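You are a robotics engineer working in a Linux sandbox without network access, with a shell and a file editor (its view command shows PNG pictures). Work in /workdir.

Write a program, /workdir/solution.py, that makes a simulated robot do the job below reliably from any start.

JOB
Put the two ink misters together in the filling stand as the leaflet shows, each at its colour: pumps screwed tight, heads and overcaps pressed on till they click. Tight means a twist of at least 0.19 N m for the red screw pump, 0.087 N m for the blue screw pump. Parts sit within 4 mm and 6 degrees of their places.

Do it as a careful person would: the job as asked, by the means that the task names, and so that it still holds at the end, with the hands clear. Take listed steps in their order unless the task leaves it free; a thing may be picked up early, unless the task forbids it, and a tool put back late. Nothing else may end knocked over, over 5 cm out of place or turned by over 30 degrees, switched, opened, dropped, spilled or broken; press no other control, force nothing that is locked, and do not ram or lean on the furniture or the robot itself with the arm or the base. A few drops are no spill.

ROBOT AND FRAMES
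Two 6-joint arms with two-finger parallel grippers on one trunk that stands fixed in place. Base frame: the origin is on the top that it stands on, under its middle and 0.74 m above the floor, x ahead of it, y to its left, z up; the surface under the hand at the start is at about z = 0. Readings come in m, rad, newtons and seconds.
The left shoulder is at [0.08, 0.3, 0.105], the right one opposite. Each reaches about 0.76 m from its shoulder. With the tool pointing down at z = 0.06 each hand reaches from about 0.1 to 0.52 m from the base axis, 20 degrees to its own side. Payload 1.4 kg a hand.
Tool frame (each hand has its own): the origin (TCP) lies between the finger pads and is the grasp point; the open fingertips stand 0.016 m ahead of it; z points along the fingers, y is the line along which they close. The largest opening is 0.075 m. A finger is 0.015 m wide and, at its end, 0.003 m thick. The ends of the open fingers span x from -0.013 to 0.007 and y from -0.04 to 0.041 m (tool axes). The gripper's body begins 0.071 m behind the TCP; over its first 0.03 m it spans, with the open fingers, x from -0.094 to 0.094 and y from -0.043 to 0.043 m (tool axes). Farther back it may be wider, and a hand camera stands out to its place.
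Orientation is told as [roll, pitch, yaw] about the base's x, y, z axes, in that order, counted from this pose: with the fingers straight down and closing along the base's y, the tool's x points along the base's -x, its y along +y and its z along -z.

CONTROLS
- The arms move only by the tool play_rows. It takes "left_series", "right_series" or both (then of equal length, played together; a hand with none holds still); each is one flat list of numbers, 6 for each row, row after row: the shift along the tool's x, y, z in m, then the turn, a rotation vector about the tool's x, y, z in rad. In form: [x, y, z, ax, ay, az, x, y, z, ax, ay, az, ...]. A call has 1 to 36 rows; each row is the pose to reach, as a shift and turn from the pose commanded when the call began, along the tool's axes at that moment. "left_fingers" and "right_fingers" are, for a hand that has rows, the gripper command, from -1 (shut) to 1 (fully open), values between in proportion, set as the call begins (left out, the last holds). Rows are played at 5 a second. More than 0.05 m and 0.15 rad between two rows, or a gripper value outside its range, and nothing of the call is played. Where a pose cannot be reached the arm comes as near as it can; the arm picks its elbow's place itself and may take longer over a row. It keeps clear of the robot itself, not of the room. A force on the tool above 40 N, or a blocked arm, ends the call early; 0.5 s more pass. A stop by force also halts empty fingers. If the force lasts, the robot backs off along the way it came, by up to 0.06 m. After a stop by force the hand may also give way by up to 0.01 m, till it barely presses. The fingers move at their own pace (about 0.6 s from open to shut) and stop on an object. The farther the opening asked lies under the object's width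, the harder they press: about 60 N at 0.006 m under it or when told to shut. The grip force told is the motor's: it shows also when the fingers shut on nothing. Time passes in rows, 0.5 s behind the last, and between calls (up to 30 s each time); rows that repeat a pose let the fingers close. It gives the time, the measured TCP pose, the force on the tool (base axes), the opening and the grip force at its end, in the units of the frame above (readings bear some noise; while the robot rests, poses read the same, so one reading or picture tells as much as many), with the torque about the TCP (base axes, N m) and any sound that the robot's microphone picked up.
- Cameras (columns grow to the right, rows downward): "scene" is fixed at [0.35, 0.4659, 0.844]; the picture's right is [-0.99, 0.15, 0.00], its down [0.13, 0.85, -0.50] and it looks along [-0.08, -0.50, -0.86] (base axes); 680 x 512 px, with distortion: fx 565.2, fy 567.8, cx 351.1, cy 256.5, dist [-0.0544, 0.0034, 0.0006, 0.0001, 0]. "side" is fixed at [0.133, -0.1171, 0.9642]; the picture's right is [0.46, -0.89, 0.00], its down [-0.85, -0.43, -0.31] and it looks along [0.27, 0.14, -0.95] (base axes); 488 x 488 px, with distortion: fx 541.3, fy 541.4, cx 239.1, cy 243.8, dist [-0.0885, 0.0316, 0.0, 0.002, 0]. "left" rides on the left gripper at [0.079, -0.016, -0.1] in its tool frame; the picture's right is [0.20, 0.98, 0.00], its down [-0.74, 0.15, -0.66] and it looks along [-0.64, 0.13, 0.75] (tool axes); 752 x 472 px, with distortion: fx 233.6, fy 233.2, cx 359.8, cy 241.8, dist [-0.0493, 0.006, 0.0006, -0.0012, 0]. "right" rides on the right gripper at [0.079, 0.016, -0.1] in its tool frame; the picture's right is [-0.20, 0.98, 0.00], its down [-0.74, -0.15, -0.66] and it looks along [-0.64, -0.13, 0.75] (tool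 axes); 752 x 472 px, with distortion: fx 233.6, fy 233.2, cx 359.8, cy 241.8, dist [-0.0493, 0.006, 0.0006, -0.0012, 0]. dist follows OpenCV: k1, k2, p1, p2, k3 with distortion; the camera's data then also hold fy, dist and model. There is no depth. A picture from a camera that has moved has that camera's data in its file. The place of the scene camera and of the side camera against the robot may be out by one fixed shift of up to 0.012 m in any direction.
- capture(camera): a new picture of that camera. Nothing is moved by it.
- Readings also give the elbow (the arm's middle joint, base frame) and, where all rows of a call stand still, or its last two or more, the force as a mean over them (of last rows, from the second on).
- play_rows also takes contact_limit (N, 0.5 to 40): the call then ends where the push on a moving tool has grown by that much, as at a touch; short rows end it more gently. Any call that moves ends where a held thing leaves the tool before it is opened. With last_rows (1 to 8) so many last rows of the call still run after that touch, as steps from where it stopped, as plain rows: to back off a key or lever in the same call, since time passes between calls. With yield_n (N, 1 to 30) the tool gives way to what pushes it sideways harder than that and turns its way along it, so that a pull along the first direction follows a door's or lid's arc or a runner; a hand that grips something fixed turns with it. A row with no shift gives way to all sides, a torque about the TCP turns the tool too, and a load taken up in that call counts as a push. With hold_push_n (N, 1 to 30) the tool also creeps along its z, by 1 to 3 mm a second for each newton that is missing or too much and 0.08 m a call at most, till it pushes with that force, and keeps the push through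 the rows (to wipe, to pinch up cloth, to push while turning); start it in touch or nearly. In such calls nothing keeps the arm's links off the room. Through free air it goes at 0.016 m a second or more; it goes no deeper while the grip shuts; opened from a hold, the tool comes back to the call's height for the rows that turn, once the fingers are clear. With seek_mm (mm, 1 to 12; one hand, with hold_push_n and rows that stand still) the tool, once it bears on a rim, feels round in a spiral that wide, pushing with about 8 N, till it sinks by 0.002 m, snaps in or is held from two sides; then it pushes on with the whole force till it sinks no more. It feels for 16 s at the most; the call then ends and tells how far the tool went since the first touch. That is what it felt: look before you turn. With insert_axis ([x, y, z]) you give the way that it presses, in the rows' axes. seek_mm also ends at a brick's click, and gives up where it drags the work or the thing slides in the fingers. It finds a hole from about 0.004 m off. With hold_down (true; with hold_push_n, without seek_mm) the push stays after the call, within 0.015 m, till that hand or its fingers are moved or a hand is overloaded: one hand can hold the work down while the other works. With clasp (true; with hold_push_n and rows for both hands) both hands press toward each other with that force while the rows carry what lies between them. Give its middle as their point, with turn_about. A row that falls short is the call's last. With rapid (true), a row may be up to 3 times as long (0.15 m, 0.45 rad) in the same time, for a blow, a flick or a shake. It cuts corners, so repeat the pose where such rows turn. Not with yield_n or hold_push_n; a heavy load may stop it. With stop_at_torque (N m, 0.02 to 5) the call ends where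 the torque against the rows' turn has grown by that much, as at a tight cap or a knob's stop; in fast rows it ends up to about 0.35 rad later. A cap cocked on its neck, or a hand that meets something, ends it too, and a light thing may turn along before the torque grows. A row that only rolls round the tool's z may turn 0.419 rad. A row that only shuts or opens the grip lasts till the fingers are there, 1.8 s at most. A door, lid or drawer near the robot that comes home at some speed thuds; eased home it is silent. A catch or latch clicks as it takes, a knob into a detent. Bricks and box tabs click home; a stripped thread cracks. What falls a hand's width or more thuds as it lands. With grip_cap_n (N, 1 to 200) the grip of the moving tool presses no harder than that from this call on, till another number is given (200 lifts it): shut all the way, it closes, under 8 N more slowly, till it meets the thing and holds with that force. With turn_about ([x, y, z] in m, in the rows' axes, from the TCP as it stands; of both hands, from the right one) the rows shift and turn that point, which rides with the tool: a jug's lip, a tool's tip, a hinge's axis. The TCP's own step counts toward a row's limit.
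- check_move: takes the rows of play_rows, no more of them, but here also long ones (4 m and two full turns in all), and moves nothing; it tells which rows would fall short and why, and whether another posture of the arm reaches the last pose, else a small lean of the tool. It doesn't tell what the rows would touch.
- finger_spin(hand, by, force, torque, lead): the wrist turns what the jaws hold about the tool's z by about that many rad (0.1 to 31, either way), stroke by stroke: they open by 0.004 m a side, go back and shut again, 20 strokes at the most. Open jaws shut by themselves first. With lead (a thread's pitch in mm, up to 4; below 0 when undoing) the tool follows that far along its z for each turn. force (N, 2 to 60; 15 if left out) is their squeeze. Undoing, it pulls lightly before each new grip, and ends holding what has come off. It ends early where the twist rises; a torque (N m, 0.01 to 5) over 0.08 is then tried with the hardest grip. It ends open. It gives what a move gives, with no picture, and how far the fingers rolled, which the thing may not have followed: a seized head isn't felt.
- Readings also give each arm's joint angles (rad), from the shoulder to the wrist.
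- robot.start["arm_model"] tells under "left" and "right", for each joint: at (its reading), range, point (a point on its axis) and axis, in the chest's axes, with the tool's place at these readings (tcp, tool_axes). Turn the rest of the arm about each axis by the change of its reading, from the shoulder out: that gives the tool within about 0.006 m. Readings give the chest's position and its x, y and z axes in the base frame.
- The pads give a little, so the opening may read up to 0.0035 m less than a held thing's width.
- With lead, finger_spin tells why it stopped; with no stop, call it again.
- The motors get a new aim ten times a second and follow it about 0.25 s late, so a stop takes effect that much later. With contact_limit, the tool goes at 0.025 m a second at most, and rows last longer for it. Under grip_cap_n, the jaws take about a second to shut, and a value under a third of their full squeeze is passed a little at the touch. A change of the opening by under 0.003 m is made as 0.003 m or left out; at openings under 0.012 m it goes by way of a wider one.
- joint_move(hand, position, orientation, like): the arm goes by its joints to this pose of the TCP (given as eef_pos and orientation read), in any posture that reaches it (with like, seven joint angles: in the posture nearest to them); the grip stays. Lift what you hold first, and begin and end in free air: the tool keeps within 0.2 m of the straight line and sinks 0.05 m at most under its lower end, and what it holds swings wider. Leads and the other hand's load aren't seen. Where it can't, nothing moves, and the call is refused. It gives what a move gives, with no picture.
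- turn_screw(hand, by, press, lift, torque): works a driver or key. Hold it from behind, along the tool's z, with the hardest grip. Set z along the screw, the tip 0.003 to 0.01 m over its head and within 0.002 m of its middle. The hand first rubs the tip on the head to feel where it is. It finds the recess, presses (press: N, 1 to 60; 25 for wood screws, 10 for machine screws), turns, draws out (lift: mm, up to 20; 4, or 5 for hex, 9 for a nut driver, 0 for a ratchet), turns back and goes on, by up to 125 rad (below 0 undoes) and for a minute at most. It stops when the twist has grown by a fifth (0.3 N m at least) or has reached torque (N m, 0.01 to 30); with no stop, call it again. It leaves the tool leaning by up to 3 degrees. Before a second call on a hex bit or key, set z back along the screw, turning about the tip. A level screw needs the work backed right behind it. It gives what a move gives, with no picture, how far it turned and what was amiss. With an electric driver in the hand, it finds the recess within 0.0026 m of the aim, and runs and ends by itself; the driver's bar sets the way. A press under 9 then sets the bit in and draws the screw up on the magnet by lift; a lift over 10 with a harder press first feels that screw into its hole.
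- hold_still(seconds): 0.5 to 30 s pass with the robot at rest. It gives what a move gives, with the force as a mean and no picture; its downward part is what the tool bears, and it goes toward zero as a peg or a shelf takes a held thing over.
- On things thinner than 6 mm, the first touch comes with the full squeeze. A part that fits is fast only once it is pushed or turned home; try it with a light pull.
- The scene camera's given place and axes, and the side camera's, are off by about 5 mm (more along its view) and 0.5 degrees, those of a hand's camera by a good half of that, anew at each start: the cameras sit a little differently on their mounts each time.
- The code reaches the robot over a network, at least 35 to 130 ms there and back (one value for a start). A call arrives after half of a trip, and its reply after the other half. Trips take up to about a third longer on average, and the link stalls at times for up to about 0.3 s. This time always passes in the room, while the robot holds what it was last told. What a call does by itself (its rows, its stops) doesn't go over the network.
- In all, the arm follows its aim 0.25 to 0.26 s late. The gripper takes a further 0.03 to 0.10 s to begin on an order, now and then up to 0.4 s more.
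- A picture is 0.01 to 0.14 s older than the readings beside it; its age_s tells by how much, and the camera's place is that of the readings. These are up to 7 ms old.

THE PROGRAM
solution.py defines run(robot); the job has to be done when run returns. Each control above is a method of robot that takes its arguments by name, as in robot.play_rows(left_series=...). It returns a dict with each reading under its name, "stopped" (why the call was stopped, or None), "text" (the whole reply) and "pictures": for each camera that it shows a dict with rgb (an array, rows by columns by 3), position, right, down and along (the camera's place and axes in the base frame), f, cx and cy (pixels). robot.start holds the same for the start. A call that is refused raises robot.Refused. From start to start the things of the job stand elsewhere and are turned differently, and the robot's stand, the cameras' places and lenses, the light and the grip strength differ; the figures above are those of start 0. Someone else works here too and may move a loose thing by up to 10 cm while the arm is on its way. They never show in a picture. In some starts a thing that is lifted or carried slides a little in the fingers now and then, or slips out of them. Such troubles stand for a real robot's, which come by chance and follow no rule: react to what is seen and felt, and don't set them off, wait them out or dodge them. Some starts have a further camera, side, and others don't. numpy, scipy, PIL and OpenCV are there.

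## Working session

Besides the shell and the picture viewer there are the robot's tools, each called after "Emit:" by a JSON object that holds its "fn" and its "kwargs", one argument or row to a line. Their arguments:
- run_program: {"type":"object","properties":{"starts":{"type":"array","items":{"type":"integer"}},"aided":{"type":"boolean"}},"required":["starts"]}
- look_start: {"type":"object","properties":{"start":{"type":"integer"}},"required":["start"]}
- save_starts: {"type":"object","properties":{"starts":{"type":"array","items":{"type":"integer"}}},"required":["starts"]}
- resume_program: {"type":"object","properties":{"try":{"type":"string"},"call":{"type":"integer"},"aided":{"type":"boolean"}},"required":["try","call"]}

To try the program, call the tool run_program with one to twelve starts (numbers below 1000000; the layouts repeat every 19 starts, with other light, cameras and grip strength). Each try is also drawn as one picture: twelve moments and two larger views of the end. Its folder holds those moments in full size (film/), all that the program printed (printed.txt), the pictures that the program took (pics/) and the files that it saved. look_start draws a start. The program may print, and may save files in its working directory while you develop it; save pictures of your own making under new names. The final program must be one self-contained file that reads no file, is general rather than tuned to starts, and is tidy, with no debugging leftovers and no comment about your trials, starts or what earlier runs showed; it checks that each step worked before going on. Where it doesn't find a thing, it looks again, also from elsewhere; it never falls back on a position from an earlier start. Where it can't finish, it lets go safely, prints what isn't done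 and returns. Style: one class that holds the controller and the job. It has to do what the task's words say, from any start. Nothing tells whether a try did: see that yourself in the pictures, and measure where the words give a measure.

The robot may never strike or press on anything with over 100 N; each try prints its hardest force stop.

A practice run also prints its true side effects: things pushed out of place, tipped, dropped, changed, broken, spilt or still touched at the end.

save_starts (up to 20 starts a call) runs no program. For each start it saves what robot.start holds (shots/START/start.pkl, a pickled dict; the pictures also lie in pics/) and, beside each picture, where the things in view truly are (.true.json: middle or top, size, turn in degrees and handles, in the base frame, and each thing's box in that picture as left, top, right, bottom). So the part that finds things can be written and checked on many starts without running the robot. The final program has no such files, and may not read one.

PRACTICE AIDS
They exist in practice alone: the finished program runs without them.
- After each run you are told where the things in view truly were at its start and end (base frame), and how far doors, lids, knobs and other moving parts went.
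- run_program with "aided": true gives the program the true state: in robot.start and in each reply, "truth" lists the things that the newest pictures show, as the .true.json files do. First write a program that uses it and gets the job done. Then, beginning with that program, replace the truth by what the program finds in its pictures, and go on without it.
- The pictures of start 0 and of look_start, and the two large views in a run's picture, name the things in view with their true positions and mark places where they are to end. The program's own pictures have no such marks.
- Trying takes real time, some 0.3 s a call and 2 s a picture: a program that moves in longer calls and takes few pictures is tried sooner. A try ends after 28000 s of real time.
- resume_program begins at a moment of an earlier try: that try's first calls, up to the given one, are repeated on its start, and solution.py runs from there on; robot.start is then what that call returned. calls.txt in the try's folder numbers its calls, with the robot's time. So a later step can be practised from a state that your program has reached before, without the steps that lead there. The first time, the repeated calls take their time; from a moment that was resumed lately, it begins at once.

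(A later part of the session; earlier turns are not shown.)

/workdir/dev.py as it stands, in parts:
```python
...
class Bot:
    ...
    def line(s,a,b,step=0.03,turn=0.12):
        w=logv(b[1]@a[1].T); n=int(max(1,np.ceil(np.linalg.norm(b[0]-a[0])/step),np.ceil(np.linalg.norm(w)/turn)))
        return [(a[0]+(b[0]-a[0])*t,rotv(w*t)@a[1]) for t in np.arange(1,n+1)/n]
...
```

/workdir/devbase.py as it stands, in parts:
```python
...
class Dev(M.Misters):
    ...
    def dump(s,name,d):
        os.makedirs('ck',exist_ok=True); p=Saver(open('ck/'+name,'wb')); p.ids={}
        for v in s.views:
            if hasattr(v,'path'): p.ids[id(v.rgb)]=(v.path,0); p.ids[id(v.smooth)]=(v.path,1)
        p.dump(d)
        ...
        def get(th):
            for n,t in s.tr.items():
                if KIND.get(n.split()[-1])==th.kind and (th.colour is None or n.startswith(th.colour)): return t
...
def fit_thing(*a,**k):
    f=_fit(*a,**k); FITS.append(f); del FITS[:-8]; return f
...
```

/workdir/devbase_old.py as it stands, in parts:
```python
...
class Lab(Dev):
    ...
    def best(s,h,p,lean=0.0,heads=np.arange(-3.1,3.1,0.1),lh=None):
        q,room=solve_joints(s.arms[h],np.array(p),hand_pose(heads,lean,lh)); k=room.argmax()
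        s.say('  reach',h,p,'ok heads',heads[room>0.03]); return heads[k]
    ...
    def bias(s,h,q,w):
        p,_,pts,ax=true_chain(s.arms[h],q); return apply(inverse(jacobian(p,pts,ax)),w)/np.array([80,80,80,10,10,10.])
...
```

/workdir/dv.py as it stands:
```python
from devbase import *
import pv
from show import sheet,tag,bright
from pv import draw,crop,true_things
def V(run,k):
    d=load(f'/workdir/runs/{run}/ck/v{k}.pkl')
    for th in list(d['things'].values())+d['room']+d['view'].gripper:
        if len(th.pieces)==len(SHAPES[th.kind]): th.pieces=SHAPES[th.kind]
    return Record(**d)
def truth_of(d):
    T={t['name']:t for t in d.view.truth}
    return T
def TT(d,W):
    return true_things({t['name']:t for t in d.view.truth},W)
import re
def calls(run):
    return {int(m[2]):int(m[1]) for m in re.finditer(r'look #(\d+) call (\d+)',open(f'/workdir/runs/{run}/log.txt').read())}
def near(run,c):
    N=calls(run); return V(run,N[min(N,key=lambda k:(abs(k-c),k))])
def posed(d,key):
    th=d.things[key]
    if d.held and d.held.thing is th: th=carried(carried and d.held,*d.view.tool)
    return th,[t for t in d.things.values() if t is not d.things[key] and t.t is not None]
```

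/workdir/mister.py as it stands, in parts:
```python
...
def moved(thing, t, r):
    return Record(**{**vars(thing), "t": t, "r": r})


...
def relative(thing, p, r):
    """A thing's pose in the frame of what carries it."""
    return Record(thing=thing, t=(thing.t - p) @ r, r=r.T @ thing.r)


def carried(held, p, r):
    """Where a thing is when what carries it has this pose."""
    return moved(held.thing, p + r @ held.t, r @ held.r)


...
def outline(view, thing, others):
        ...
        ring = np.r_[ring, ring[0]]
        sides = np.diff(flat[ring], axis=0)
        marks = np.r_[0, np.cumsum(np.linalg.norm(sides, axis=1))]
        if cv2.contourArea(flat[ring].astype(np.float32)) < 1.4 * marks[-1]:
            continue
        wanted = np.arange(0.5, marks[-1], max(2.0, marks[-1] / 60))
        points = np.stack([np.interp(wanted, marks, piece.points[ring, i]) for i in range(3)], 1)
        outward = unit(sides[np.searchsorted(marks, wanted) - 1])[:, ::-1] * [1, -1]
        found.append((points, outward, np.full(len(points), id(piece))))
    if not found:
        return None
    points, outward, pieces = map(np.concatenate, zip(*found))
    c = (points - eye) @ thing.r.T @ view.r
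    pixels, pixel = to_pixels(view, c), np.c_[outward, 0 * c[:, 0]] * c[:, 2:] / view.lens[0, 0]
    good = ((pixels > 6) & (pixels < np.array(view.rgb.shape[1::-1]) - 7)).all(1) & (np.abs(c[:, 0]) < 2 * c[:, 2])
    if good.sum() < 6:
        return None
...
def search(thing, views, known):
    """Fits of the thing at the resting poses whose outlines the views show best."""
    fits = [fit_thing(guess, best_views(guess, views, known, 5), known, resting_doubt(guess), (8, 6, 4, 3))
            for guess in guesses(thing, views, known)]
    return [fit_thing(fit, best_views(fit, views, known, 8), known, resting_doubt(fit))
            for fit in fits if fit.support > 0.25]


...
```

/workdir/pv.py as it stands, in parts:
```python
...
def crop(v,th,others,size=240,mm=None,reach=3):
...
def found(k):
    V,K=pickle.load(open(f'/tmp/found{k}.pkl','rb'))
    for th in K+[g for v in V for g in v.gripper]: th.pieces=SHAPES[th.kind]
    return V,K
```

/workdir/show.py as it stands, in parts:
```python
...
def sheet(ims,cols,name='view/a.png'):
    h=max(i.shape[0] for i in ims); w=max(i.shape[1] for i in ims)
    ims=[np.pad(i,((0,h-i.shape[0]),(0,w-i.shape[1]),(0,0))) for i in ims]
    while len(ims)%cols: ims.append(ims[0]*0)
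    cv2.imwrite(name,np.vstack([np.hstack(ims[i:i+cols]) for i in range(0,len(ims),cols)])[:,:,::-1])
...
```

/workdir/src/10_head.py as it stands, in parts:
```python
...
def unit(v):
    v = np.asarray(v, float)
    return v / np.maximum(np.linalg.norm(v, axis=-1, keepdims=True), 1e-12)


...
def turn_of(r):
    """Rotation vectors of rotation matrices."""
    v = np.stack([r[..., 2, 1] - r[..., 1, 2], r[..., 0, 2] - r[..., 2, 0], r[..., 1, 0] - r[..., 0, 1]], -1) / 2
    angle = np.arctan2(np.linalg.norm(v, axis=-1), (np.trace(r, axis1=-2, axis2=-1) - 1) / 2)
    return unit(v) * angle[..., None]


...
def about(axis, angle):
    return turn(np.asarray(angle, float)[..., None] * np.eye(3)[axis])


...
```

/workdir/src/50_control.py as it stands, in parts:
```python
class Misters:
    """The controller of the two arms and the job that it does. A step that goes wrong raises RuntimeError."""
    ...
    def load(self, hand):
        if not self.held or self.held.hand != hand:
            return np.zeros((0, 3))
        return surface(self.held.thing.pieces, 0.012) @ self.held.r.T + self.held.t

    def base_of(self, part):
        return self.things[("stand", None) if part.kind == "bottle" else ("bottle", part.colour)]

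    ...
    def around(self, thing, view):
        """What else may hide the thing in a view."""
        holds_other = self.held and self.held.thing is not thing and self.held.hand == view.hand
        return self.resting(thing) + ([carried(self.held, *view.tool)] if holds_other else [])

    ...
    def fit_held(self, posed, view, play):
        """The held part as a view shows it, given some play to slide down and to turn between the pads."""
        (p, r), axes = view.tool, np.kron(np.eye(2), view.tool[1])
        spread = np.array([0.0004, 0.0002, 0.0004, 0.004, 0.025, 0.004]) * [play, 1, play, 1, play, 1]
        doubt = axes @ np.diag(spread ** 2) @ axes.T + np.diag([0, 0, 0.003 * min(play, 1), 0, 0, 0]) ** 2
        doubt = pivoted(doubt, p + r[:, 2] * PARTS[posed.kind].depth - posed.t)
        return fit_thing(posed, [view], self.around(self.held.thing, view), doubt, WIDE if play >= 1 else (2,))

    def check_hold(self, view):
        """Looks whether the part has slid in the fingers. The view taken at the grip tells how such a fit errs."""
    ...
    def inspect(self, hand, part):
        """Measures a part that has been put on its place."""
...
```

View /workdir/view/a.png

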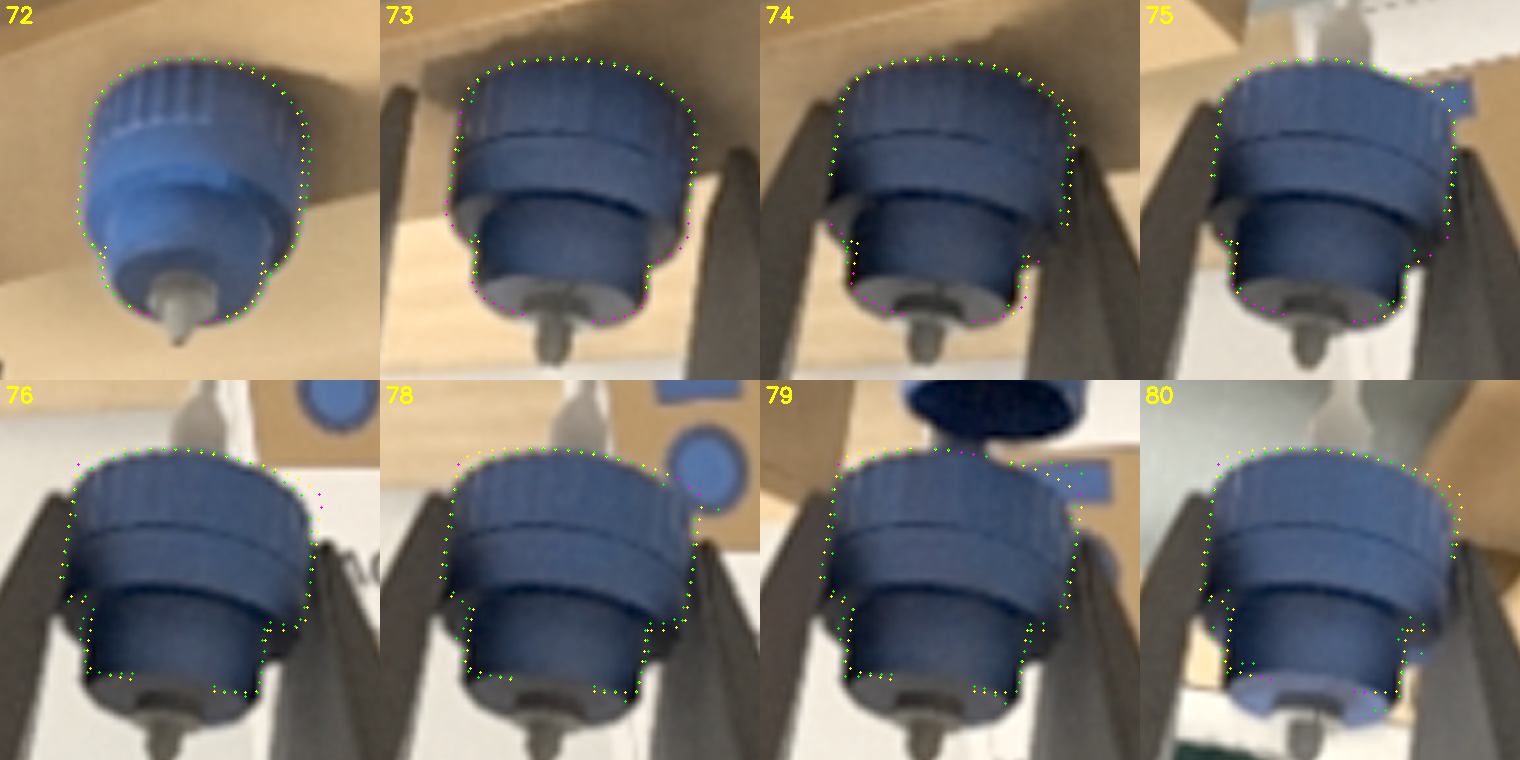

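```bash
cd /workdir && df -h . | tail -1; for d in runs/0[345]*; do n=$(ls $d/ck/v*.pkl 2>/dev/null | wc -l); s=$(grep -c SLID $d/log.txt 2>/dev/null); [ $n -gt 0 ] && echo -n "$(basename $d):$n:$s "; done; echo; nproc
cat > /tmp/x.py <<'E'
from dv import *
import glob
for run in sorted(glob.glob('/workdir/runs/0[345]*')):
    if not os.path.exists(run+'/log.txt'): continue
    L=open(run+'/log.txt').read().split('\n'); name=os.path.basename(run)
    for i,l in enumerate(L):
        if re.match(r'\s*push \d+ \w+ \. 7 ',l):
            for j in range(i,i+4):
                m=re.search(r'look #(\d+)',L[j])
                if m:
                    try: d=V(name,int(m[1]))
                    except Exception as e: break
                    if not d.held or d.held.thing.kind!='pump': break
                    p=carried(d.held,*d.view.tool); T={t['name']:t for t in d.view.truth or []}.get(p.colour+' screw pump')
                    nxt=L[j+1].split()[0]
                    print(name[:3],name[9:],p.colour[0],'%.1f'%(p.t[2]*1000),T and '%.1f'%(T['centre'][2]*1000+16.5),'UG' if d.view.slack>1 else '','' if nxt=='release' else nxt,end=' | ')
                    break
E
sh py /tmp/x.py
```

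```text
/dev/vda        252G   13G   69G  16% /
030_start0:38:2 031_start0:32:1 032_start1:87:2 032_start2:136:4 032_start3:133:3 034_start11:108:0 034_start4:118:5 034_start5:138:5 034_start6:157:1 034_start7:168:7 034_start8:144:4 035_start11:14:0 036_start4:9:0 037_start6:8:0 038_start4:26:0 039_start6:22:1 040_start4:9:0 041_start6:10:0 043_start4:70:2 044_start1:157:4 044_start10:143:7 044_start11:130:3 044_start12:141:1 044_start13:128:8 044_start14:132:2 044_start15:184:4 044_start16:119:2 044_start17:148:3 044_start18:109:2 044_start9:238:10 045_start18:31:1 046_start19:183:4 046_start20:188:2 046_start21:130:2 046_start22:156:2 046_start23:153:3 046_start24:149:5 046_start25:167:5 046_start26:91:0 047_start26:296:0 049_start26:99:0 050_start27:48:0 050_start28:16:0 050_start29:16:0 050_start30:34:0 050_start31:16:0 050_start32:16:0 050_start33:34:0 050_start34:16:0 050_start35:16:0 050_start36:16:0 050_start37:16:0 051_start27:143:6 051_start28:139:11 052_start29:76:0 052_start30:362:0 052_start31:204:3 
2
032 1 r 95.1 94.5   | 032 1 b 95.9 95.5   | 032 2 r 98.3 98.5  swing | 032 2 r 98.1 98.5  swing | 032 2 r 97.8 98.5  swing | 032 2 r 94.8 94.5   | 032 2 b 95.0 95.5   | 032 3 r 94.9 94.5   | 032 3 b 96.0 96.5   | 034 11 r 94.7 94.5   | 034 11 b 94.9 94.5   | 034 4 r 99.1 99.5  swing | 034 4 r 98.2 98.5  swing | 034 4 r 98.6 98.5  swing | 034 4 r 97.5 98.5  swing | 034 4 r 98.8 99.5  swing | 034 4 r 98.1 98.5  swing | 034 4 r 98.1 98.5  swing | 034 4 r 94.4 94.5   | 034 4 b 94.9 94.5   | 034 5 r 95.0 94.5   | 034 5 b 95.0 94.5   | 034 6 r 98.3 98.5 UG swing | 034 6 r 97.7 98.5 UG swing | 034 6 r 98.2 98.5 UG swing | 034 6 r 97.8 98.5 UG swing | 034 6 r 97.9 98.5 UG swing | 034 6 r 94.4 94.5 UG  | 034 6 b 95.2 94.5   | 034 7 r 94.8 94.5   | 034 7 b 95.3 95.5   |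 034 8 r 94.8 94.5   | 034 8 b 95.3 95.5   | 038 4 r 97.8 97.5  TRUTH | 038 4 r 97.7 97.5  TRUTH | 039 6 r 98.1 97.5  TRUTH | 039 6 r 98.4 98.5  TRUTH | 044 1 r 95.1 94.5   | 044 1 b 95.6 94.5   | 044 10 r 95.1 95.5   | 044 10 b 96.9 97.5  swing | 044 10 b 93.5 95.5   | 044 11 r 94.8 94.5   | 044 11 b 95.0 94.5   | 044 12 r 95.3 94.5   | 044 12 b 94.7 94.5   | 044 13 r 94.8 94.5   | 044 13 b 94.9 94.5   | 044 14 r 94.8 94.5   | 044 14 b 94.7 94.5   | 044 15 r 94.6 94.5   | 044 15 b 94.9 94.5   | 044 16 r 94.9 94.5   | 044 16 b 94.8 95.5   | 044 17 r 94.5 95.5   | 044 17 b 95.5 94.5   | 044 18 r 95.3 95.5   | 044 18 b 95.7 95.5   | 044 9 r 95.2 95.5   | 044 9 b 95.0 94.5   | 046 19 r 97.0 97.5  swing | 046 19 r 95.1 95.5   | 046 19 b 95.6 94.5 UG  | 046 20 r 94.7 95.5   | 046 20 b 95.2 94.5   | 046 21 r 98.1 98.5  swing | 046 21 r 94.5 95.5   | 046 22 b 95.0 94.5   | 046 23 r 94.9 94.5   | 046 23 b 94.8 94.5   | 046 24 r 94.8 94.5   | 046 24 b 95.1 94.5   | 046 25 r 95.4 94.5   | 046 25 b 95.2 94.5   | 046 26 r 97.9 98.5  swing | 046 26 r 98.0 98.5  swing | 046 26 r 98.2 97.5  swing | 046 26 r 98.6 98.5  swing | 046 26 r 95.6 95.5   | 049 26 b 94.6 95.5 UG  | 051 27 r 97.9 98.5  swing | 051 27 r 97.7 98.5  swing | 051 27 r 97.7 98.5  swing | 051 27 r 94.6 94.5   | 051 27 b 94.9 94.5   | 051 28 r 98.2 98.5  swing | 051 28 r 95.3 95.5   | 051 28 b 94.7 95.5   | 052 30 r 95.1 94.5   | 052 30 b 97.9 95.5  swing | 052 31 r 94.9 94.5   | 052 31 b 97.0 98.5 UG swing | 052 31 b 95.8 97.5 UG  | 
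```

```bash
cd /workdir && cat > /tmp/x.py <<'E'
from dv import *
import glob
def shell(d):
    s=M.Misters.__new__(M.Misters); s.room=d.room; s.things=d.things; s.held=d.held; return s
out=[]
for run in sorted(glob.glob('/workdir/runs/0[345]*')):
    name=os.path.basename(run)
    if name[:3] in('030','031','038','039') or not os.path.exists(run+'/log.txt'): continue
    L=open(run+'/log.txt').read().split('\n')
    for i,l in enumerate(L):
        if re.match(r'\s*swing \d+ .* -0.008 ',l):
            m=re.search(r'look #(\d+)',' '.join(L[i+1:i+3]))
            if not m: continue
            try: d=V(name,int(m[1]))
            except Exception as e: continue
            if not d.held or d.held.thing.kind=='bottle': continue
            s=shell(d); base=s.base_of(d.held.thing); v=d.view
            doubt=np.diag([0.001,0.001,0.001,0.01,0.01,0.01])**2
            f=[fit_thing(moved(base,base.t+rise*UP,base.r),[v],s.around(base,v),doubt) for rise in (0,0.007)]
            print(name[:3],name[9:],d.held.thing.kind[0],'%.2f %.2f /%d z %.0f %.0f'%(f[0].support,f[1].support,f[0].expected,f[0].t[2]*1000,f[1].t[2]*1000),end=' | ')
E
sh py /tmp/x.py
```

```text
032 2 p 0.87 0.84 /82 z 13 15 | 032 2 p 0.89 0.85 /79 z 13 15 | 032 2 p 0.90 0.86 /79 z 13 15 | 034 4 p 0.89 0.81 /75 z 13 15 | 034 4 p 0.87 0.75 /76 z 12 15 | 034 4 p 0.90 0.84 /83 z 12 15 | 034 4 p 0.90 0.83 /80 z 12 15 | 034 4 p 0.88 0.83 /83 z 12 15 | 034 4 p 0.89 0.77 /75 z 13 15 | 034 6 p 0.91 0.87 /80 z 13 16 | 034 6 p 0.91 0.89 /76 z 13 15 | 034 6 p 0.91 0.87 /81 z 13 15 | 034 6 p 0.90 0.87 /82 z 13 15 | 034 7 c 0.80 0.76 /110 z 15 17 | 034 8 c 0.87 0.87 /109 z 13 16 | 044 1 c 0.79 0.56 /152 z 12 17 | 044 1 c 0.78 0.47 /151 z 12 17 | 044 1 c 0.78 0.47 /147 z 12 17 | 044 1 c 0.79 0.53 /146 z 12 17 | 044 1 c 0.81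 0.42 /147 z 12 18 | 044 1 c 0.84 0.83 /95 z 13 16 | 044 10 p 0.77 0.73 /55 z 12 16 | 044 10 c 0.82 0.15 /126 z 13 19 | 044 15 c 0.71 0.64 /36 z 12 18 | 044 15 c 0.65 0.57 /37 z 12 18 | 044 15 c 0.67 0.57 /37 z 12 18 | 044 15 c 0.68 0.59 /35 z 12 18 | 044 15 c 0.64 0.57 /38 z 12 18 | 044 15 c 0.66 0.55 /38 z 12 18 | 044 15 c 0.62 0.56 /39 z 12 18 | 044 15 c 0.69 0.58 /36 z 12 18 | 044 15 c 0.64 0.57 /40 z 12 18 | 044 15 c 0.69 0.55 /37 z 12 18 | 044 9 c 0.80 0.71 /28 z 12 19 | 044 9 c 0.77 0.74 /32 z 12 18 | 044 9 c 0.80 0.73 /28 z 12 18 | 044 9 c 0.77 0.72 /30 z 12 19 | 044 9 c 0.79 0.73 /26 z 12 18 | 044 9 c 0.80 0.77 /30 z 12 18 | 044 9 c 0.78 0.75 /29 z 12 18 | 044 9 c 0.80 0.81 /29 z 12 19 | 044 9 c 0.78 0.77 /31 z 12 18 | 044 9 c 0.82 0.81 /27 z 12 18 | 044 9 c 0.75 0.27 /154 z 12 18 | 044 9 c 0.76 0.26 /153 z 12 18 | 044 9 c 0.75 0.26 /153 z 12 18 | 044 9 c 0.76 0.22 /150 z 12 18 | 044 9 c 0.75 0.25 /153 z 12 18 | 044 9 c 0.77 0.26 /153 z 12 19 | 044 9 c 0.75 0.25 /153 z 12 18 | 044 9 c 0.74 0.24 /154 z 12 18 | 044 9 c 0.75 0.25 /154 z 12 18 | 044 9 c 0.77 0.30 /147 z 12 18 | 044 9 c 0.79 0.18 /145 z 12 18 | 046 19 p 0.88 0.86 /65 z 13 16 | 046 21 p 0.78 0.76 /17 z 12 19 | 046 26 p 0.89 0.88 /65 z 13 16 | 046 26 p 0.90 0.88 /69 z 13 16 | 046 26 p 0.91 0.88 /67 z 13 16 | 046 26 p 0.90 0.88 /67 z 13 16 | 047 26 p 0.88 0.25 /57 z 12 19 | 047 26 p 0.89 0.23 /55 z 12 19 | 051 27 p 0.89 0.86 /78 z 13 15 | 051 27 p 0.89 0.86 /80 z 12 15 | 051 27 p 0.89 0.86 /78 z 13 15 | 051 28 p 0.87 0.16 /107 z 13 19 | 052 30 p 0.70 0.84 /58 z 15 20 | 052 31 p 0.88 0.71 /82 z 12 16 | 052 31 p 0.88 0.82 /81 z 12 16 | 052 31 p 0.84 0.20 /80 z 13 19 | 
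```

```bash
cd /workdir && cat > /tmp/y.py <<'E'
from dv import *
import glob
def shell(d):
    s=M.Misters.__new__(M.Misters); s.room=d.room; s.things=d.things; s.held=d.held; return s
for run in sorted(glob.glob('/workdir/runs/0[45]*')):
    name=os.path.basename(run)
    if not os.path.exists(run+'/log.txt') or name[:3] in ('043','045'): continue
    L=open(run+'/log.txt').read().split('\n'); ref=None; last=None
    for i,l in enumerate(L):
        m=re.search(r'look #(\d+)',l)
        if m:
            last=int(m[1])
            if re.match(r'\s*grip \d+ \w+ 0 ',L[i-1]): ref=last
        if 'SLID' in l and ref:
            d=V(name,last); r=V(name,ref); s=shell(d); held=d.held; v=d.view
            posed=carried(held.seen,v.t,v.r); b0=best=s.fit_held(posed,v,0.1)
            needed=max(best.support+0.06+3/(best.expected+1),0.45)
            for slide,play in ((0,1),(0.005,3),(0.012,3),(0.02,3)):
                if needed<0.8:
                    fit=s.fit_held(moved(posed,posed.t-slide*UP,posed.r),v,play)
                    if fit.support>needed: best,needed=fit,fit.support+0.03
            if best is b0: continue
            then=[s.fit_held(carried(relative(f,v.t,v.r),r.view.t,r.view.r),r.view,0.1).support for f in (b0,best)]
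            new=carried(held.bias,best.t,best.r); old=carried(held,*v.tool)
            m=re.search(r'TRUE \[(.*?)\] t(\d+) y(-?\d+)',l)
            tt=np.array(m[1].split(),float)/1000; ax=(about(2,np.radians(float(m[3])))@about(1,np.radians(float(m[2]))))[:,2]
            tl=lambda f: np.degrees(np.arccos(np.clip(f.r[2,2],-1,1)))
            print(name[:3],name[9:],'#%d'%last,held.thing.kind,'now %.2f>%.2f then %.2f>%.2f'%(b0.support,best.support,*then),'d %.1f a %.0f'%(np.linalg.norm(best.t-b0.t)*1000,np.degrees(np.linalg.norm(turn_of(best.r@b0.r.T)))),
              'err %.1f>%.1f'%(np.linalg.norm(old.t-tt)*1000,np.linalg.norm(new.t-tt)*1000),'tilt %.0f>%.0f true %s'%(tl(old),tl(new),m[2]))
            ref=last
E
sh py /tmp/y.py
```

```text
044 1 #98 cap now 0.42>0.61 then 0.76>0.68 d 1.2 a 0 err 3.6>4.2 tilt 2>2 true 4
044 1 #125 cap now 0.39>0.61 then 0.43>0.57 d 5.4 a 18 err 3.8>8.2 tilt 0>18 true 0
044 1 #143 cap now 0.45>0.71 then 0.52>0.61 d 4.4 a 12 err 6.9>3.6 tilt 1>12 true 17
044 10 #104 cap now 0.56>0.69 then 0.81>0.82 d 1.6 a 2 err 1.9>1.3 tilt 1>3 true 1
044 10 #136 cap now 0.44>0.61 then 0.89>0.76 d 1.4 a 0 err 2.3>3.0 tilt 2>2 true 2
044 11 #94 head now 0.39>0.60 then 0.00>0.00 d 1.9 a 0 err 0.7>2.0 tilt 1>1 true 1
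044 14 #122 cap now 0.46>0.70 then 0.82>0.49 d 1.6 a 1 err 1.5>1.8 tilt 1>2 true 1
044 15 #96 cap now 0.45>0.61 then 0.73>0.46 d 6.2 a 3 err 0.2>6.3 tilt 1>2 true 1
044 16 #98 cap now 0.59>0.72 then 0.67>0.65 d 3.7 a 0 err 0.4>4.4 tilt 2>2 true 1
044 17 #92 head now 0.32>0.57 then 0.49>0.50 d 3.7 a 0 err 0.9>4.0 tilt 1>1 true 1
044 17 #93 head now 0.44>0.66 then 0.58>0.29 d 4.7 a 0 err 4.3>1.2 tilt 1>1 true 1
044 18 #61 pump now 0.57>0.84 then 0.75>0.65 d 1.8 a 0 err 3.0>0.7 tilt 1>1 true 1
044 9 #83 head now 0.42>0.63 then 0.00>0.00 d 3.2 a 1 err 1.2>3.6 tilt 1>3 true 1
044 9 #93 head now 0.43>0.66 then 0.84>0.64 d 2.3 a 0 err 0.8>2.9 tilt 1>1 true 1
044 9 #163 cap now 0.34>0.71 then 0.80>0.32 d 3.9 a 1 err 27.9>31.7 tilt 1>1 true 179
044 9 #184 cap now 0.37>0.81 then 0.73>0.45 d 3.5 a 2 err 28.2>31.4 tilt 2>3 true 178
044 9 #207 cap now 0.66>0.80 then 0.83>0.83 d 0.7 a 1 err 2.2>2.0 tilt 1>2 true 1
046 19 #120 head now 0.41>0.65 then 0.71>0.48 d 5.6 a 0 err 0.6>5.8 tilt 1>1 true 0
046 21 #124 cap now 0.53>0.71 then 0.64>0.70 d 5.1 a 0 err 1.1>5.2 tilt 2>2 true 2
046 22 #127 cap now 0.50>0.64 then 0.75>0.51 d 4.2 a 2 err 0.9>4.6 tilt 1>1 true 1
046 23 #135 cap now 0.48>0.83 then 0.89>0.70 d 1.7 a 0 err 13.5>13.0 tilt 91>91 true 91
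046 24 #21 bottle now 0.05>0.82 then 0.86>0.00 d 22.3 a 1 err 22.8>1.0 tilt 1>2 true 1
046 24 #115 cap now 0.60>0.79 then 0.89>0.81 d 0.6 a 0 err 0.3>1.2 tilt 1>1 true 1
051 28 #104 head now 0.42>0.63 then 0.75>0.51 d 2.3 a 0 err 1.5>2.8 tilt 1>1 true 1
052 31 #75 pump now 0.59>0.72 then 0.60>0.66 d 3.6 a 14 err 0.8>4.0 tilt 1>15 true 0
052 31 #128 pump now 0.39>0.58 then 0.60>0.38 d 1.7 a 1 err 10.4>10.8 tilt 1>1 true 13
052 31 #192 pump now 0.22>0.69 then 0.77>0.41 d 3.6 a 1 err 4.0>2.3 tilt 1>2 true 2
```

```bash
cd /workdir && cat > /tmp/y.py <<'E'
from dv import *
def shell(d):
    s=M.Misters.__new__(M.Misters); s.room=d.room; s.things=d.things; s.held=d.held; return s
ims=[]
for name,last in [('044_start1',125),('044_start15',96),('044_start16',98),('044_start17',92),('044_start9',93),('046_start19',120),('046_start21',124),('046_start22',127),('051_start28',104),('044_start11',94)]:
    L=open('/workdir/runs/'+name+'/log.txt').read().split('\n')
    for i,l in enumerate(L):
        m=re.search(r'look #(\d+)',l)
        if m:
            if int(m[1])==last: break
            if re.match(r'\s*grip \d+ \w+ 0 ',L[i-1]): ref=int(m[1])
    d=V(name,last); r=V(name,ref); s=shell(d); held=d.held; v=d.view
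    posed=carried(held.seen,v.t,v.r); b0=best=s.fit_held(posed,v,0.1)
    needed=max(best.support+0.06+3/(best.expected+1),0.45)
    for slide,play in ((0,1),(0.005,3),(0.012,3),(0.02,3)):
        if needed<0.8:
            fit=s.fit_held(moved(posed,posed.t-slide*UP,posed.r),v,play)
            if fit.support>needed: best,needed=fit,fit.support+0.03
    o=s.around(held.thing,v)
    ims+=[crop(r.view,carried(held.seen,r.view.t,r.view.r),o,size=250),crop(v,b0,o,size=250),crop(v,best,o,size=250)]
sheet(ims,6)
E
sh py /tmp/y.py
```

```text
(no output)
```

View /workdir/view/a.png

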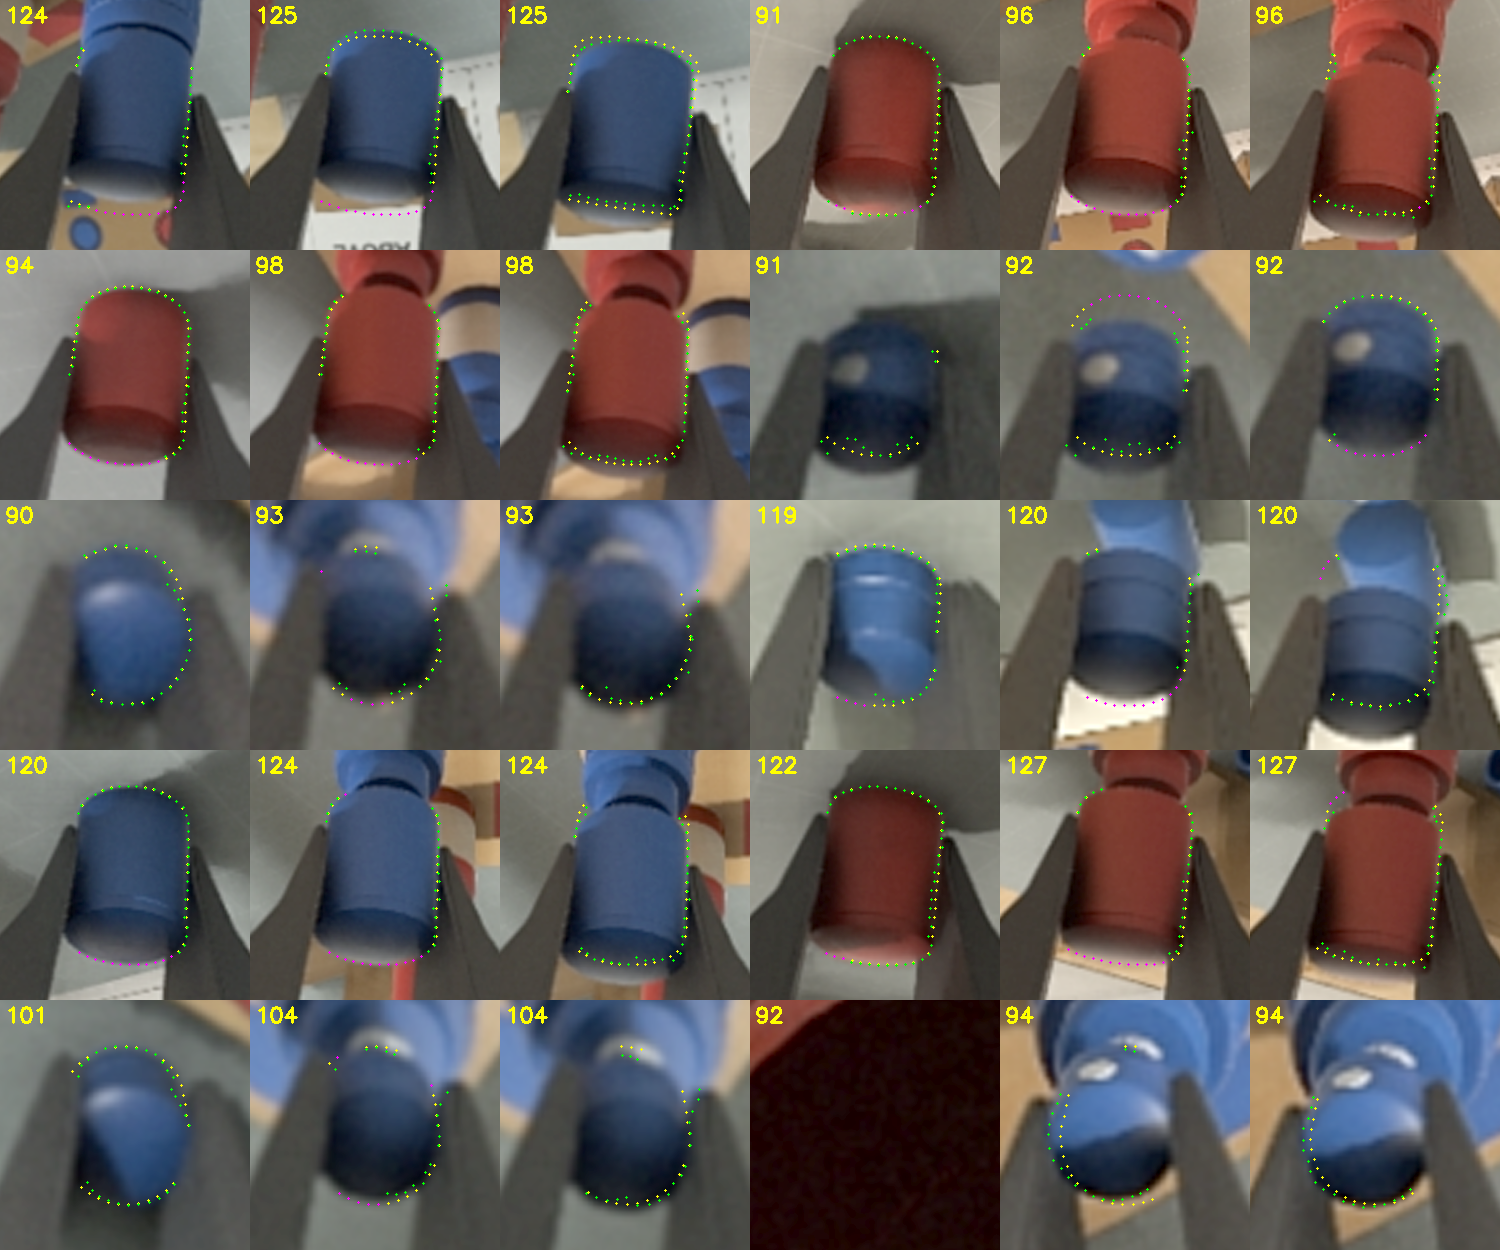

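```bash
cd /workdir && cat > /tmp/hold_data.py <<'E'
from dv import *
import glob
seqs=[]
for run in sorted(glob.glob('/workdir/runs/0[45]*')):
    name=os.path.basename(run)
    if not os.path.exists(run+'/log.txt') or name[:3] in ('040','041','043','045','047'): continue
    L=open(run+'/log.txt').read().split('\n'); cur=None
    for i,l in enumerate(L):
        m=re.search(r'look #(\d+)',l)
        if m:
            last=int(m[1])
            if any(re.match(r'\s*grip \d+ \w+ 0 (12|18|20|30) ',x) for x in L[i-1:i]) and not L[i-1].startswith('  '): cur=dict(run=name,ref=last,looks=[]); seqs.append(cur)
        if re.match(r'\s*hold ',l) and cur:
            m=re.search(r'TRUE \[(.*?)\] t(\d+) y(-?\d+)',l)
            if m: cur['looks'].append((last,np.array(m[1].split(),float)/1000,float(m[2])))
seqs=[s for s in seqs if s['looks']]
pickle.dump(seqs,open('/tmp/hold_seqs.pkl','wb')); print(len(seqs),sum(len(s['looks']) for s in seqs))
E
sh py /tmp/hold_data.py
cat > /tmp/hold_eval.py <<'E'
from dv import *
import sys
exec(open(sys.argv[1]).read())
def shell(d):
    s=M.Misters.__new__(M.Misters); s.room=d.room; s.things=d.things; s.held=d.held; s.check_grip=lambda:None; return s
tl=lambda f: np.degrees(np.arccos(np.clip(f.r[2,2],-1,1)))
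n=0
for q in pickle.load(open('/tmp/hold_seqs.pkl','rb')):
    r=V(q['run'],q['ref']); state=None; line=[]
    for k,tt,tilt in q['looks']:
        d=V(q['run'],k); s=shell(d); held=d.held
        if state is None:
            if np.linalg.norm(carried(held,*r.view.tool).t-r.things[held.thing.kind,held.thing.colour].t)>0.01: break
            posed=carried(held,*r.view.tool); fit=s.fit_held(posed,r.view,1)
            state=dict(t=held.t,r=held.r,seen=relative(fit,r.view.t,r.view.r),bias=relative(posed,fit.t,fit.r),view=r.view); first=Record(thing=held.thing,t=held.t,r=held.r)
        vars(held).update(state); held.seen.thing=held.bias.thing=held.thing
        s.check_hold(d.view); state={key:getattr(held,key) for key in state}
        new,old=carried(held,*d.view.tool),carried(first,*d.view.tool); n+=1
        e0,e1=(np.linalg.norm(f.t-tt)*1000 for f in (old,new)); dd=np.linalg.norm(old.t-new.t)*1000; da=np.degrees(np.linalg.norm(turn_of(old.r@new.r.T)))
        if dd>1.5 or da>4 or (tilt<60 and (e0>4 or abs(tl(old)-tilt)>5)): line.append('#%d d%.1f a%.0f e%.1f>%.1f t%.0f>%.0f(%.0f)'%(k,dd,da,e0,e1,tl(old),tl(new),tilt))
    if line: print(q['run'][:3],q['run'][9:],held.thing.kind,len(line),'of',len(q['looks']),line[0],'...',line[-1] if line[1:] else '',flush=True)
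print(n)
E
echo "" > /tmp/v0.py
cat > /tmp/v1.py <<'E'
import inspect
src=inspect.getsource(M.outline)
src=src.replace("        found.append((points, outward, np.full(len(points), id(piece))))","""        sights = unit(eye - points)
        ends = np.sign(points[:, 2] - piece.centre[2]) * (np.abs(points[:, 2] - piece.centre[2]) > np.ptp(piece.points[:, 2]) / 2 - 0.0013)
        keep = ~((ends * sights[:, 2] > 0) & (ends * sights[:, 2] < GRAZE) & (((points - piece.centre) * sights)[:, :2].sum(1) < -0.002)) | (piece.tint != "ink")
        found.append((points[keep], outward[keep], np.full(keep.sum(), id(piece))))""")
M.GRAZE=0.55
exec(src,vars(M))
E
(OMP_NUM_THREADS=1 sh py /tmp/hold_eval.py /tmp/v0.py > /tmp/h0.txt 2>&1 &  OMP_NUM_THREADS=1 sh py /tmp/hold_eval.py /tmp/v1.py > /tmp/h1.txt 2>&1; wait); cat /tmp/h0.txt; echo; cat /tmp/h1.txt
```

```text
194 849
044 1 cap 19 of 19 #125 d6.0 a18 e3.8>8.2 t0>18(0) ... #151 d2.9 a5 e3.2>2.9 t6>1(6)
044 10 pump 1 of 7 #68 d1.7 a0 e3.4>1.8 t0>1(3) ... 
044 10 cap 3 of 7 #108 d1.6 a2 e1.9>0.8 t2>1(2) ... #111 d1.6 a2 e1.9>0.8 t2>1(2)
044 10 cap 3 of 5 #136 d2.3 a0 e1.2>3.0 t2>2(2) ... #138 d2.2 a0 e1.4>2.5 t2>1(2)
044 11 pump 1 of 5 #42 d1.6 a0 e2.4>1.2 t1>2(2) ... 
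044 11 head 2 of 3 #94 d2.2 a0 e0.9>2.0 t1>1(1) ... #95 d2.3 a0 e1.0>1.7 t1>1(2)
044 11 cap 4 of 4 #106 d1.8 a0 e1.4>2.3 t1>1(1) ... #110 d1.5 a0 e0.8>1.0 t1>1(1)
044 13 bottle 1 of 3 #30 d1.4 a0 e4.5>3.2 t2>2(2) ... 
044 13 head 1 of 3 #87 d1.6 a0 e3.0>1.6 t1>1(1) ... 
044 13 cap 3 of 4 #98 d1.9 a0 e2.1>1.8 t1>1(1) ... #101 d1.8 a0 e1.6>1.1 t1>1(2)
044 14 cap 6 of 6 #96 d1.8 a0 e1.6>3.3 t0>0(1) ... #102 d1.7 a0 e0.7>1.7 t1>1(1)
044 14 cap 4 of 6 #122 d1.6 a1 e2.5>1.8 t1>2(1) ... #126 d2.2 a1 e2.6>1.4 t1>1(1)
044 15 bottle 1 of 2 #29 d0.9 a0 e5.1>4.2 t2>2(2) ... 
044 15 cap 2 of 5 #96 d6.6 a3 e0.6>6.3 t1>2(1) ... #97 d6.7 a3 e2.7>6.5 t4>1(4)
044 15 cap 5 of 5 #173 d1.5 a0 e1.5>2.3 t2>2(1) ... #178 d1.9 a0 e1.6>1.7 t1>1(1)
044 16 cap 2 of 4 #98 d4.6 a0 e0.7>4.4 t2>2(1) ... #99 d4.3 a0 e1.8>5.0 t2>1(2)
044 16 cap 1 of 4 #113 d1.6 a0 e3.8>2.5 t2>2(2) ... 
044 17 head 3 of 3 #92 d3.1 a0 e0.9>4.0 t1>1(1) ... #94 d2.6 a0 e1.9>1.1 t1>1(1)
044 17 cap 1 of 14 #103 d1.6 a0 e1.1>1.8 t2>2(2) ... 
044 18 pump 4 of 4 #61 d2.7 a0 e3.0>0.7 t1>1(1) ... #65 d2.2 a0 e3.0>0.9 t1>1(1)
044 9 head 2 of 3 #83 d3.2 a1 e1.6>3.6 t1>3(1) ... #84 d3.3 a1 e1.3>3.1 t0>1(0)
044 9 head 1 of 3 #93 d2.8 a0 e0.2>2.9 t1>1(1) ... 
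044 9 cap 21 of 30 #163 d4.5 a1 e27.3>31.7 t1>1(179) ... #191 d7.3 a0 e10.0>6.4 t91>90(89)
044 9 cap 4 of 6 #207 d1.5 a1 e2.1>2.0 t1>2(1) ... #212 d1.6 a1 e1.3>0.9 t1>1(1)
046 19 pump 2 of 6 #68 d0.3 a0 e2.4>2.7 t1>1(6) ... #69 d0.4 a0 e2.3>2.2 t1>1(6)
046 19 head 3 of 3 #120 d5.4 a0 e0.6>5.8 t1>1(0) ... #122 d5.5 a0 e0.8>5.3 t1>1(1)
046 19 cap 4 of 4 #147 d1.5 a0 e1.8>2.0 t1>1(1) ... #151 d1.7 a0 e1.3>0.9 t1>1(1)
046 20 cap 6 of 6 #152 d1.6 a0 e1.9>1.4 t2>2(1) ... #158 d2.0 a0 e1.2>1.5 t1>1(1)
046 20 cap 4 of 5 #178 d1.5 a0 e1.2>1.4 t2>2(2) ... #182 d1.8 a0 e2.0>0.9 t1>1(2)
046 21 pump 3 of 7 #53 d1.5 a0 e1.9>1.1 t1>1(4) ... #55 d1.8 a0 e1.8>1.0 t1>1(3)
046 21 cap 2 of 4 #124 d5.8 a0 e0.8>5.2 t2>2(2) ... #125 d5.2 a0 e0.5>5.2 t1>1(1)
046 22 cap 2 of 5 #127 d4.5 a2 e0.6>4.6 t1>1(1) ... #128 d4.4 a2 e1.5>4.9 t3>1(3)
046 23 cap 2 of 2 #135 d2.2 a0 e13.5>13.0 t91>91(91) ... #136 d1.9 a0 e19.3>18.9 t90>90(90)
046 24 bottle 3 of 3 #21 d22.3 a1 e22.8>1.0 t1>2(1) ... #23 d22.6 a1 e22.8>0.9 t0>1(0)
046 24 cap 4 of 5 #115 d2.3 a0 e1.5>1.2 t1>1(1) ... #119 d2.4 a0 e1.7>1.6 t1>1(1)
046 24 cap 3 of 6 #141 d1.6 a0 e3.1>2.0 t2>2(2) ... #144 d1.5 a0 e3.2>2.3 t1>1(1)
046 25 cap 3 of 6 #117 d1.5 a0 e0.7>1.5 t1>1(1) ... #119 d2.0 a0 e1.2>1.1 t1>1(1)
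051 28 pump 4 of 15 #41 d1.9 a0 e4.1>2.8 t0>0(1) ... #57 d0.8 a0 e4.1>3.5 t1>1(1)
051 28 head 2 of 4 #104 d2.8 a0 e1.8>2.8 t1>1(1) ... #105 d2.7 a0 e2.1>3.1 t1>1(1)
051 28 cap 2 of 5 #129 d1.5 a0 e1.9>0.7 t2>2(2) ... #133 d1.8 a0 e2.5>1.0 t1>1(2)
052 30 pump 2 of 10 #361 d0.9 a0 e1.6>1.9 t2>2(10) ... #362 d1.1 a0 e1.0>1.6 t1>0(9)
052 31 pump 24 of 24 #75 d3.3 a14 e0.8>4.0 t1>15(0) ... #144 d6.4 a15 e11.9>12.6 t16>1(13)
052 31 pump 9 of 11 #192 d3.6 a1 e4.0>2.3 t1>2(2) ... #202 d4.0 a1 e3.8>3.0 t2>1(1)
849

044 1 cap 19 of 19 #125 d4.2 a0 e3.8>7.0 t0>0(0) ... #151 d4.1 a1 e3.2>6.5 t6>6(6)
044 10 pump 1 of 7 #68 d1.7 a0 e3.4>1.9 t0>1(3) ... 
044 10 cap 6 of 7 #104 d1.8 a0 e1.5>2.1 t1>1(1) ... #111 d1.8 a0 e1.9>1.2 t2>2(2)
044 10 cap 4 of 5 #134 d2.2 a0 e0.7>2.1 t2>1(2) ... #138 d2.2 a0 e1.4>2.4 t2>2(2)
044 11 pump 1 of 5 #42 d1.9 a0 e2.4>1.2 t1>2(2) ... 
044 11 head 2 of 3 #94 d2.2 a0 e0.9>2.0 t1>1(1) ... #95 d2.3 a0 e1.0>1.7 t1>1(2)
044 11 cap 4 of 4 #106 d1.8 a0 e1.4>2.4 t1>1(1) ... #110 d1.6 a0 e0.8>1.0 t1>1(1)
044 12 cap 1 of 7 #109 d1.5 a0 e1.4>1.9 t3>3(3) ... 
044 12 cap 1 of 4 #134 d1.5 a0 e0.4>1.5 t1>1(2) ... 
044 13 bottle 1 of 3 #30 d1.4 a0 e4.5>3.2 t2>2(2) ... 
044 13 head 1 of 3 #87 d1.5 a0 e3.0>1.6 t1>1(1) ... 
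044 13 cap 4 of 4 #97 d1.5 a0 e0.5>1.9 t1>1(1) ... #101 d2.3 a0 e1.6>1.1 t1>1(2)
044 14 cap 6 of 6 #96 d1.9 a0 e1.6>3.3 t0>0(1) ... #102 d1.7 a0 e0.7>1.8 t1>1(1)
044 14 cap 1 of 6 #126 d2.3 a2 e2.6>2.6 t1>2(1) ... 
044 15 bottle 1 of 2 #29 d0.9 a0 e5.1>4.2 t2>2(2) ... 
044 15 cap 5 of 5 #173 d1.7 a0 e1.5>2.3 t2>2(1) ... #178 d2.0 a0 e1.6>1.7 t1>1(1)
044 16 cap 1 of 4 #113 d1.6 a0 e3.8>2.5 t2>2(2) ... 
044 17 head 3 of 3 #92 d3.1 a0 e0.9>4.0 t1>1(1) ... #94 d2.6 a0 e1.9>1.1 t1>1(1)
044 17 cap 1 of 14 #103 d1.6 a0 e1.1>1.8 t2>2(2) ... 
044 18 pump 4 of 4 #61 d2.9 a0 e3.0>0.6 t1>1(1) ... #65 d2.5 a0 e3.0>0.7 t1>1(1)
044 9 head 2 of 3 #83 d3.2 a1 e1.6>3.6 t1>3(1) ... #84 d3.3 a1 e1.3>3.1 t0>1(0)
044 9 head 1 of 3 #93 d2.8 a0 e0.2>2.9 t1>1(1) ... 
044 9 cap 21 of 30 #163 d4.5 a1 e27.3>31.7 t1>1(179) ... #191 d7.3 a0 e10.0>6.4 t91>90(89)
044 9 cap 4 of 6 #209 d1.9 a0 e2.2>2.6 t1>1(1) ... #213 d1.6 a0 e1.4>1.4 t1>1(2)
046 19 pump 2 of 6 #68 d0.3 a0 e2.4>2.7 t1>1(6) ... #69 d0.2 a0 e2.3>2.3 t1>1(6)
046 19 cap 4 of 4 #147 d1.6 a0 e1.8>2.0 t1>1(1) ... #151 d1.8 a0 e1.3>1.0 t1>1(1)
046 20 cap 6 of 6 #152 d1.6 a0 e1.9>1.4 t2>2(1) ... #158 d2.0 a0 e1.2>1.5 t1>1(1)
046 20 cap 4 of 5 #178 d1.5 a0 e1.2>1.4 t2>2(2) ... #182 d1.8 a0 e2.0>0.9 t1>1(2)
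046 21 pump 3 of 7 #53 d1.5 a0 e1.9>1.1 t1>1(4) ... #55 d1.8 a0 e1.8>1.0 t1>1(3)
046 23 cap 2 of 2 #135 d2.2 a0 e13.5>13.0 t91>91(91) ... #136 d2.0 a0 e19.3>18.9 t90>90(90)
046 24 bottle 3 of 3 #21 d21.7 a1 e22.8>1.3 t1>2(1) ... #23 d21.9 a1 e22.8>1.2 t0>1(0)
046 24 cap 5 of 5 #114 d1.6 a0 e1.1>1.2 t1>1(1) ... #119 d2.6 a0 e1.7>1.7 t1>1(1)
046 24 cap 3 of 6 #141 d1.6 a0 e3.1>2.0 t2>2(2) ... #144 d1.5 a0 e3.2>2.3 t1>1(1)
046 25 cap 5 of 6 #114 d1.7 a0 e0.7>1.8 t1>1(1) ... #119 d2.1 a0 e1.2>1.2 t1>1(1)
051 28 pump 4 of 15 #41 d1.9 a0 e4.1>2.8 t0>1(1) ... #57 d0.8 a0 e4.1>3.5 t1>1(1)
051 28 head 2 of 4 #104 d2.8 a0 e1.8>2.8 t1>1(1) ... #105 d2.7 a0 e2.1>3.1 t1>1(1)
051 28 cap 4 of 4 #115 d1.7 a0 e1.2>2.5 t1>1(1) ... #119 d1.7 a0 e1.5>1.5 t2>2(1)
051 28 cap 2 of 5 #129 d1.5 a0 e1.9>0.7 t2>2(2) ... #133 d1.8 a0 e2.5>1.0 t1>1(2)
052 30 pump 2 of 10 #361 d0.4 a0 e1.6>1.7 t2>2(10) ... #362 d0.4 a0 e1.0>1.1 t1>1(9)
052 31 pump 23 of 24 #76 d0.5 a0 e7.8>8.0 t15>15(15) ... #144 d4.3 a0 e11.9>9.8 t16>16(13)
052 31 pump 9 of 11 #192 d3.8 a1 e4.0>2.2 t1>1(2) ... #202 d4.3 a1 e3.8>3.1 t2>1(1)
849
```

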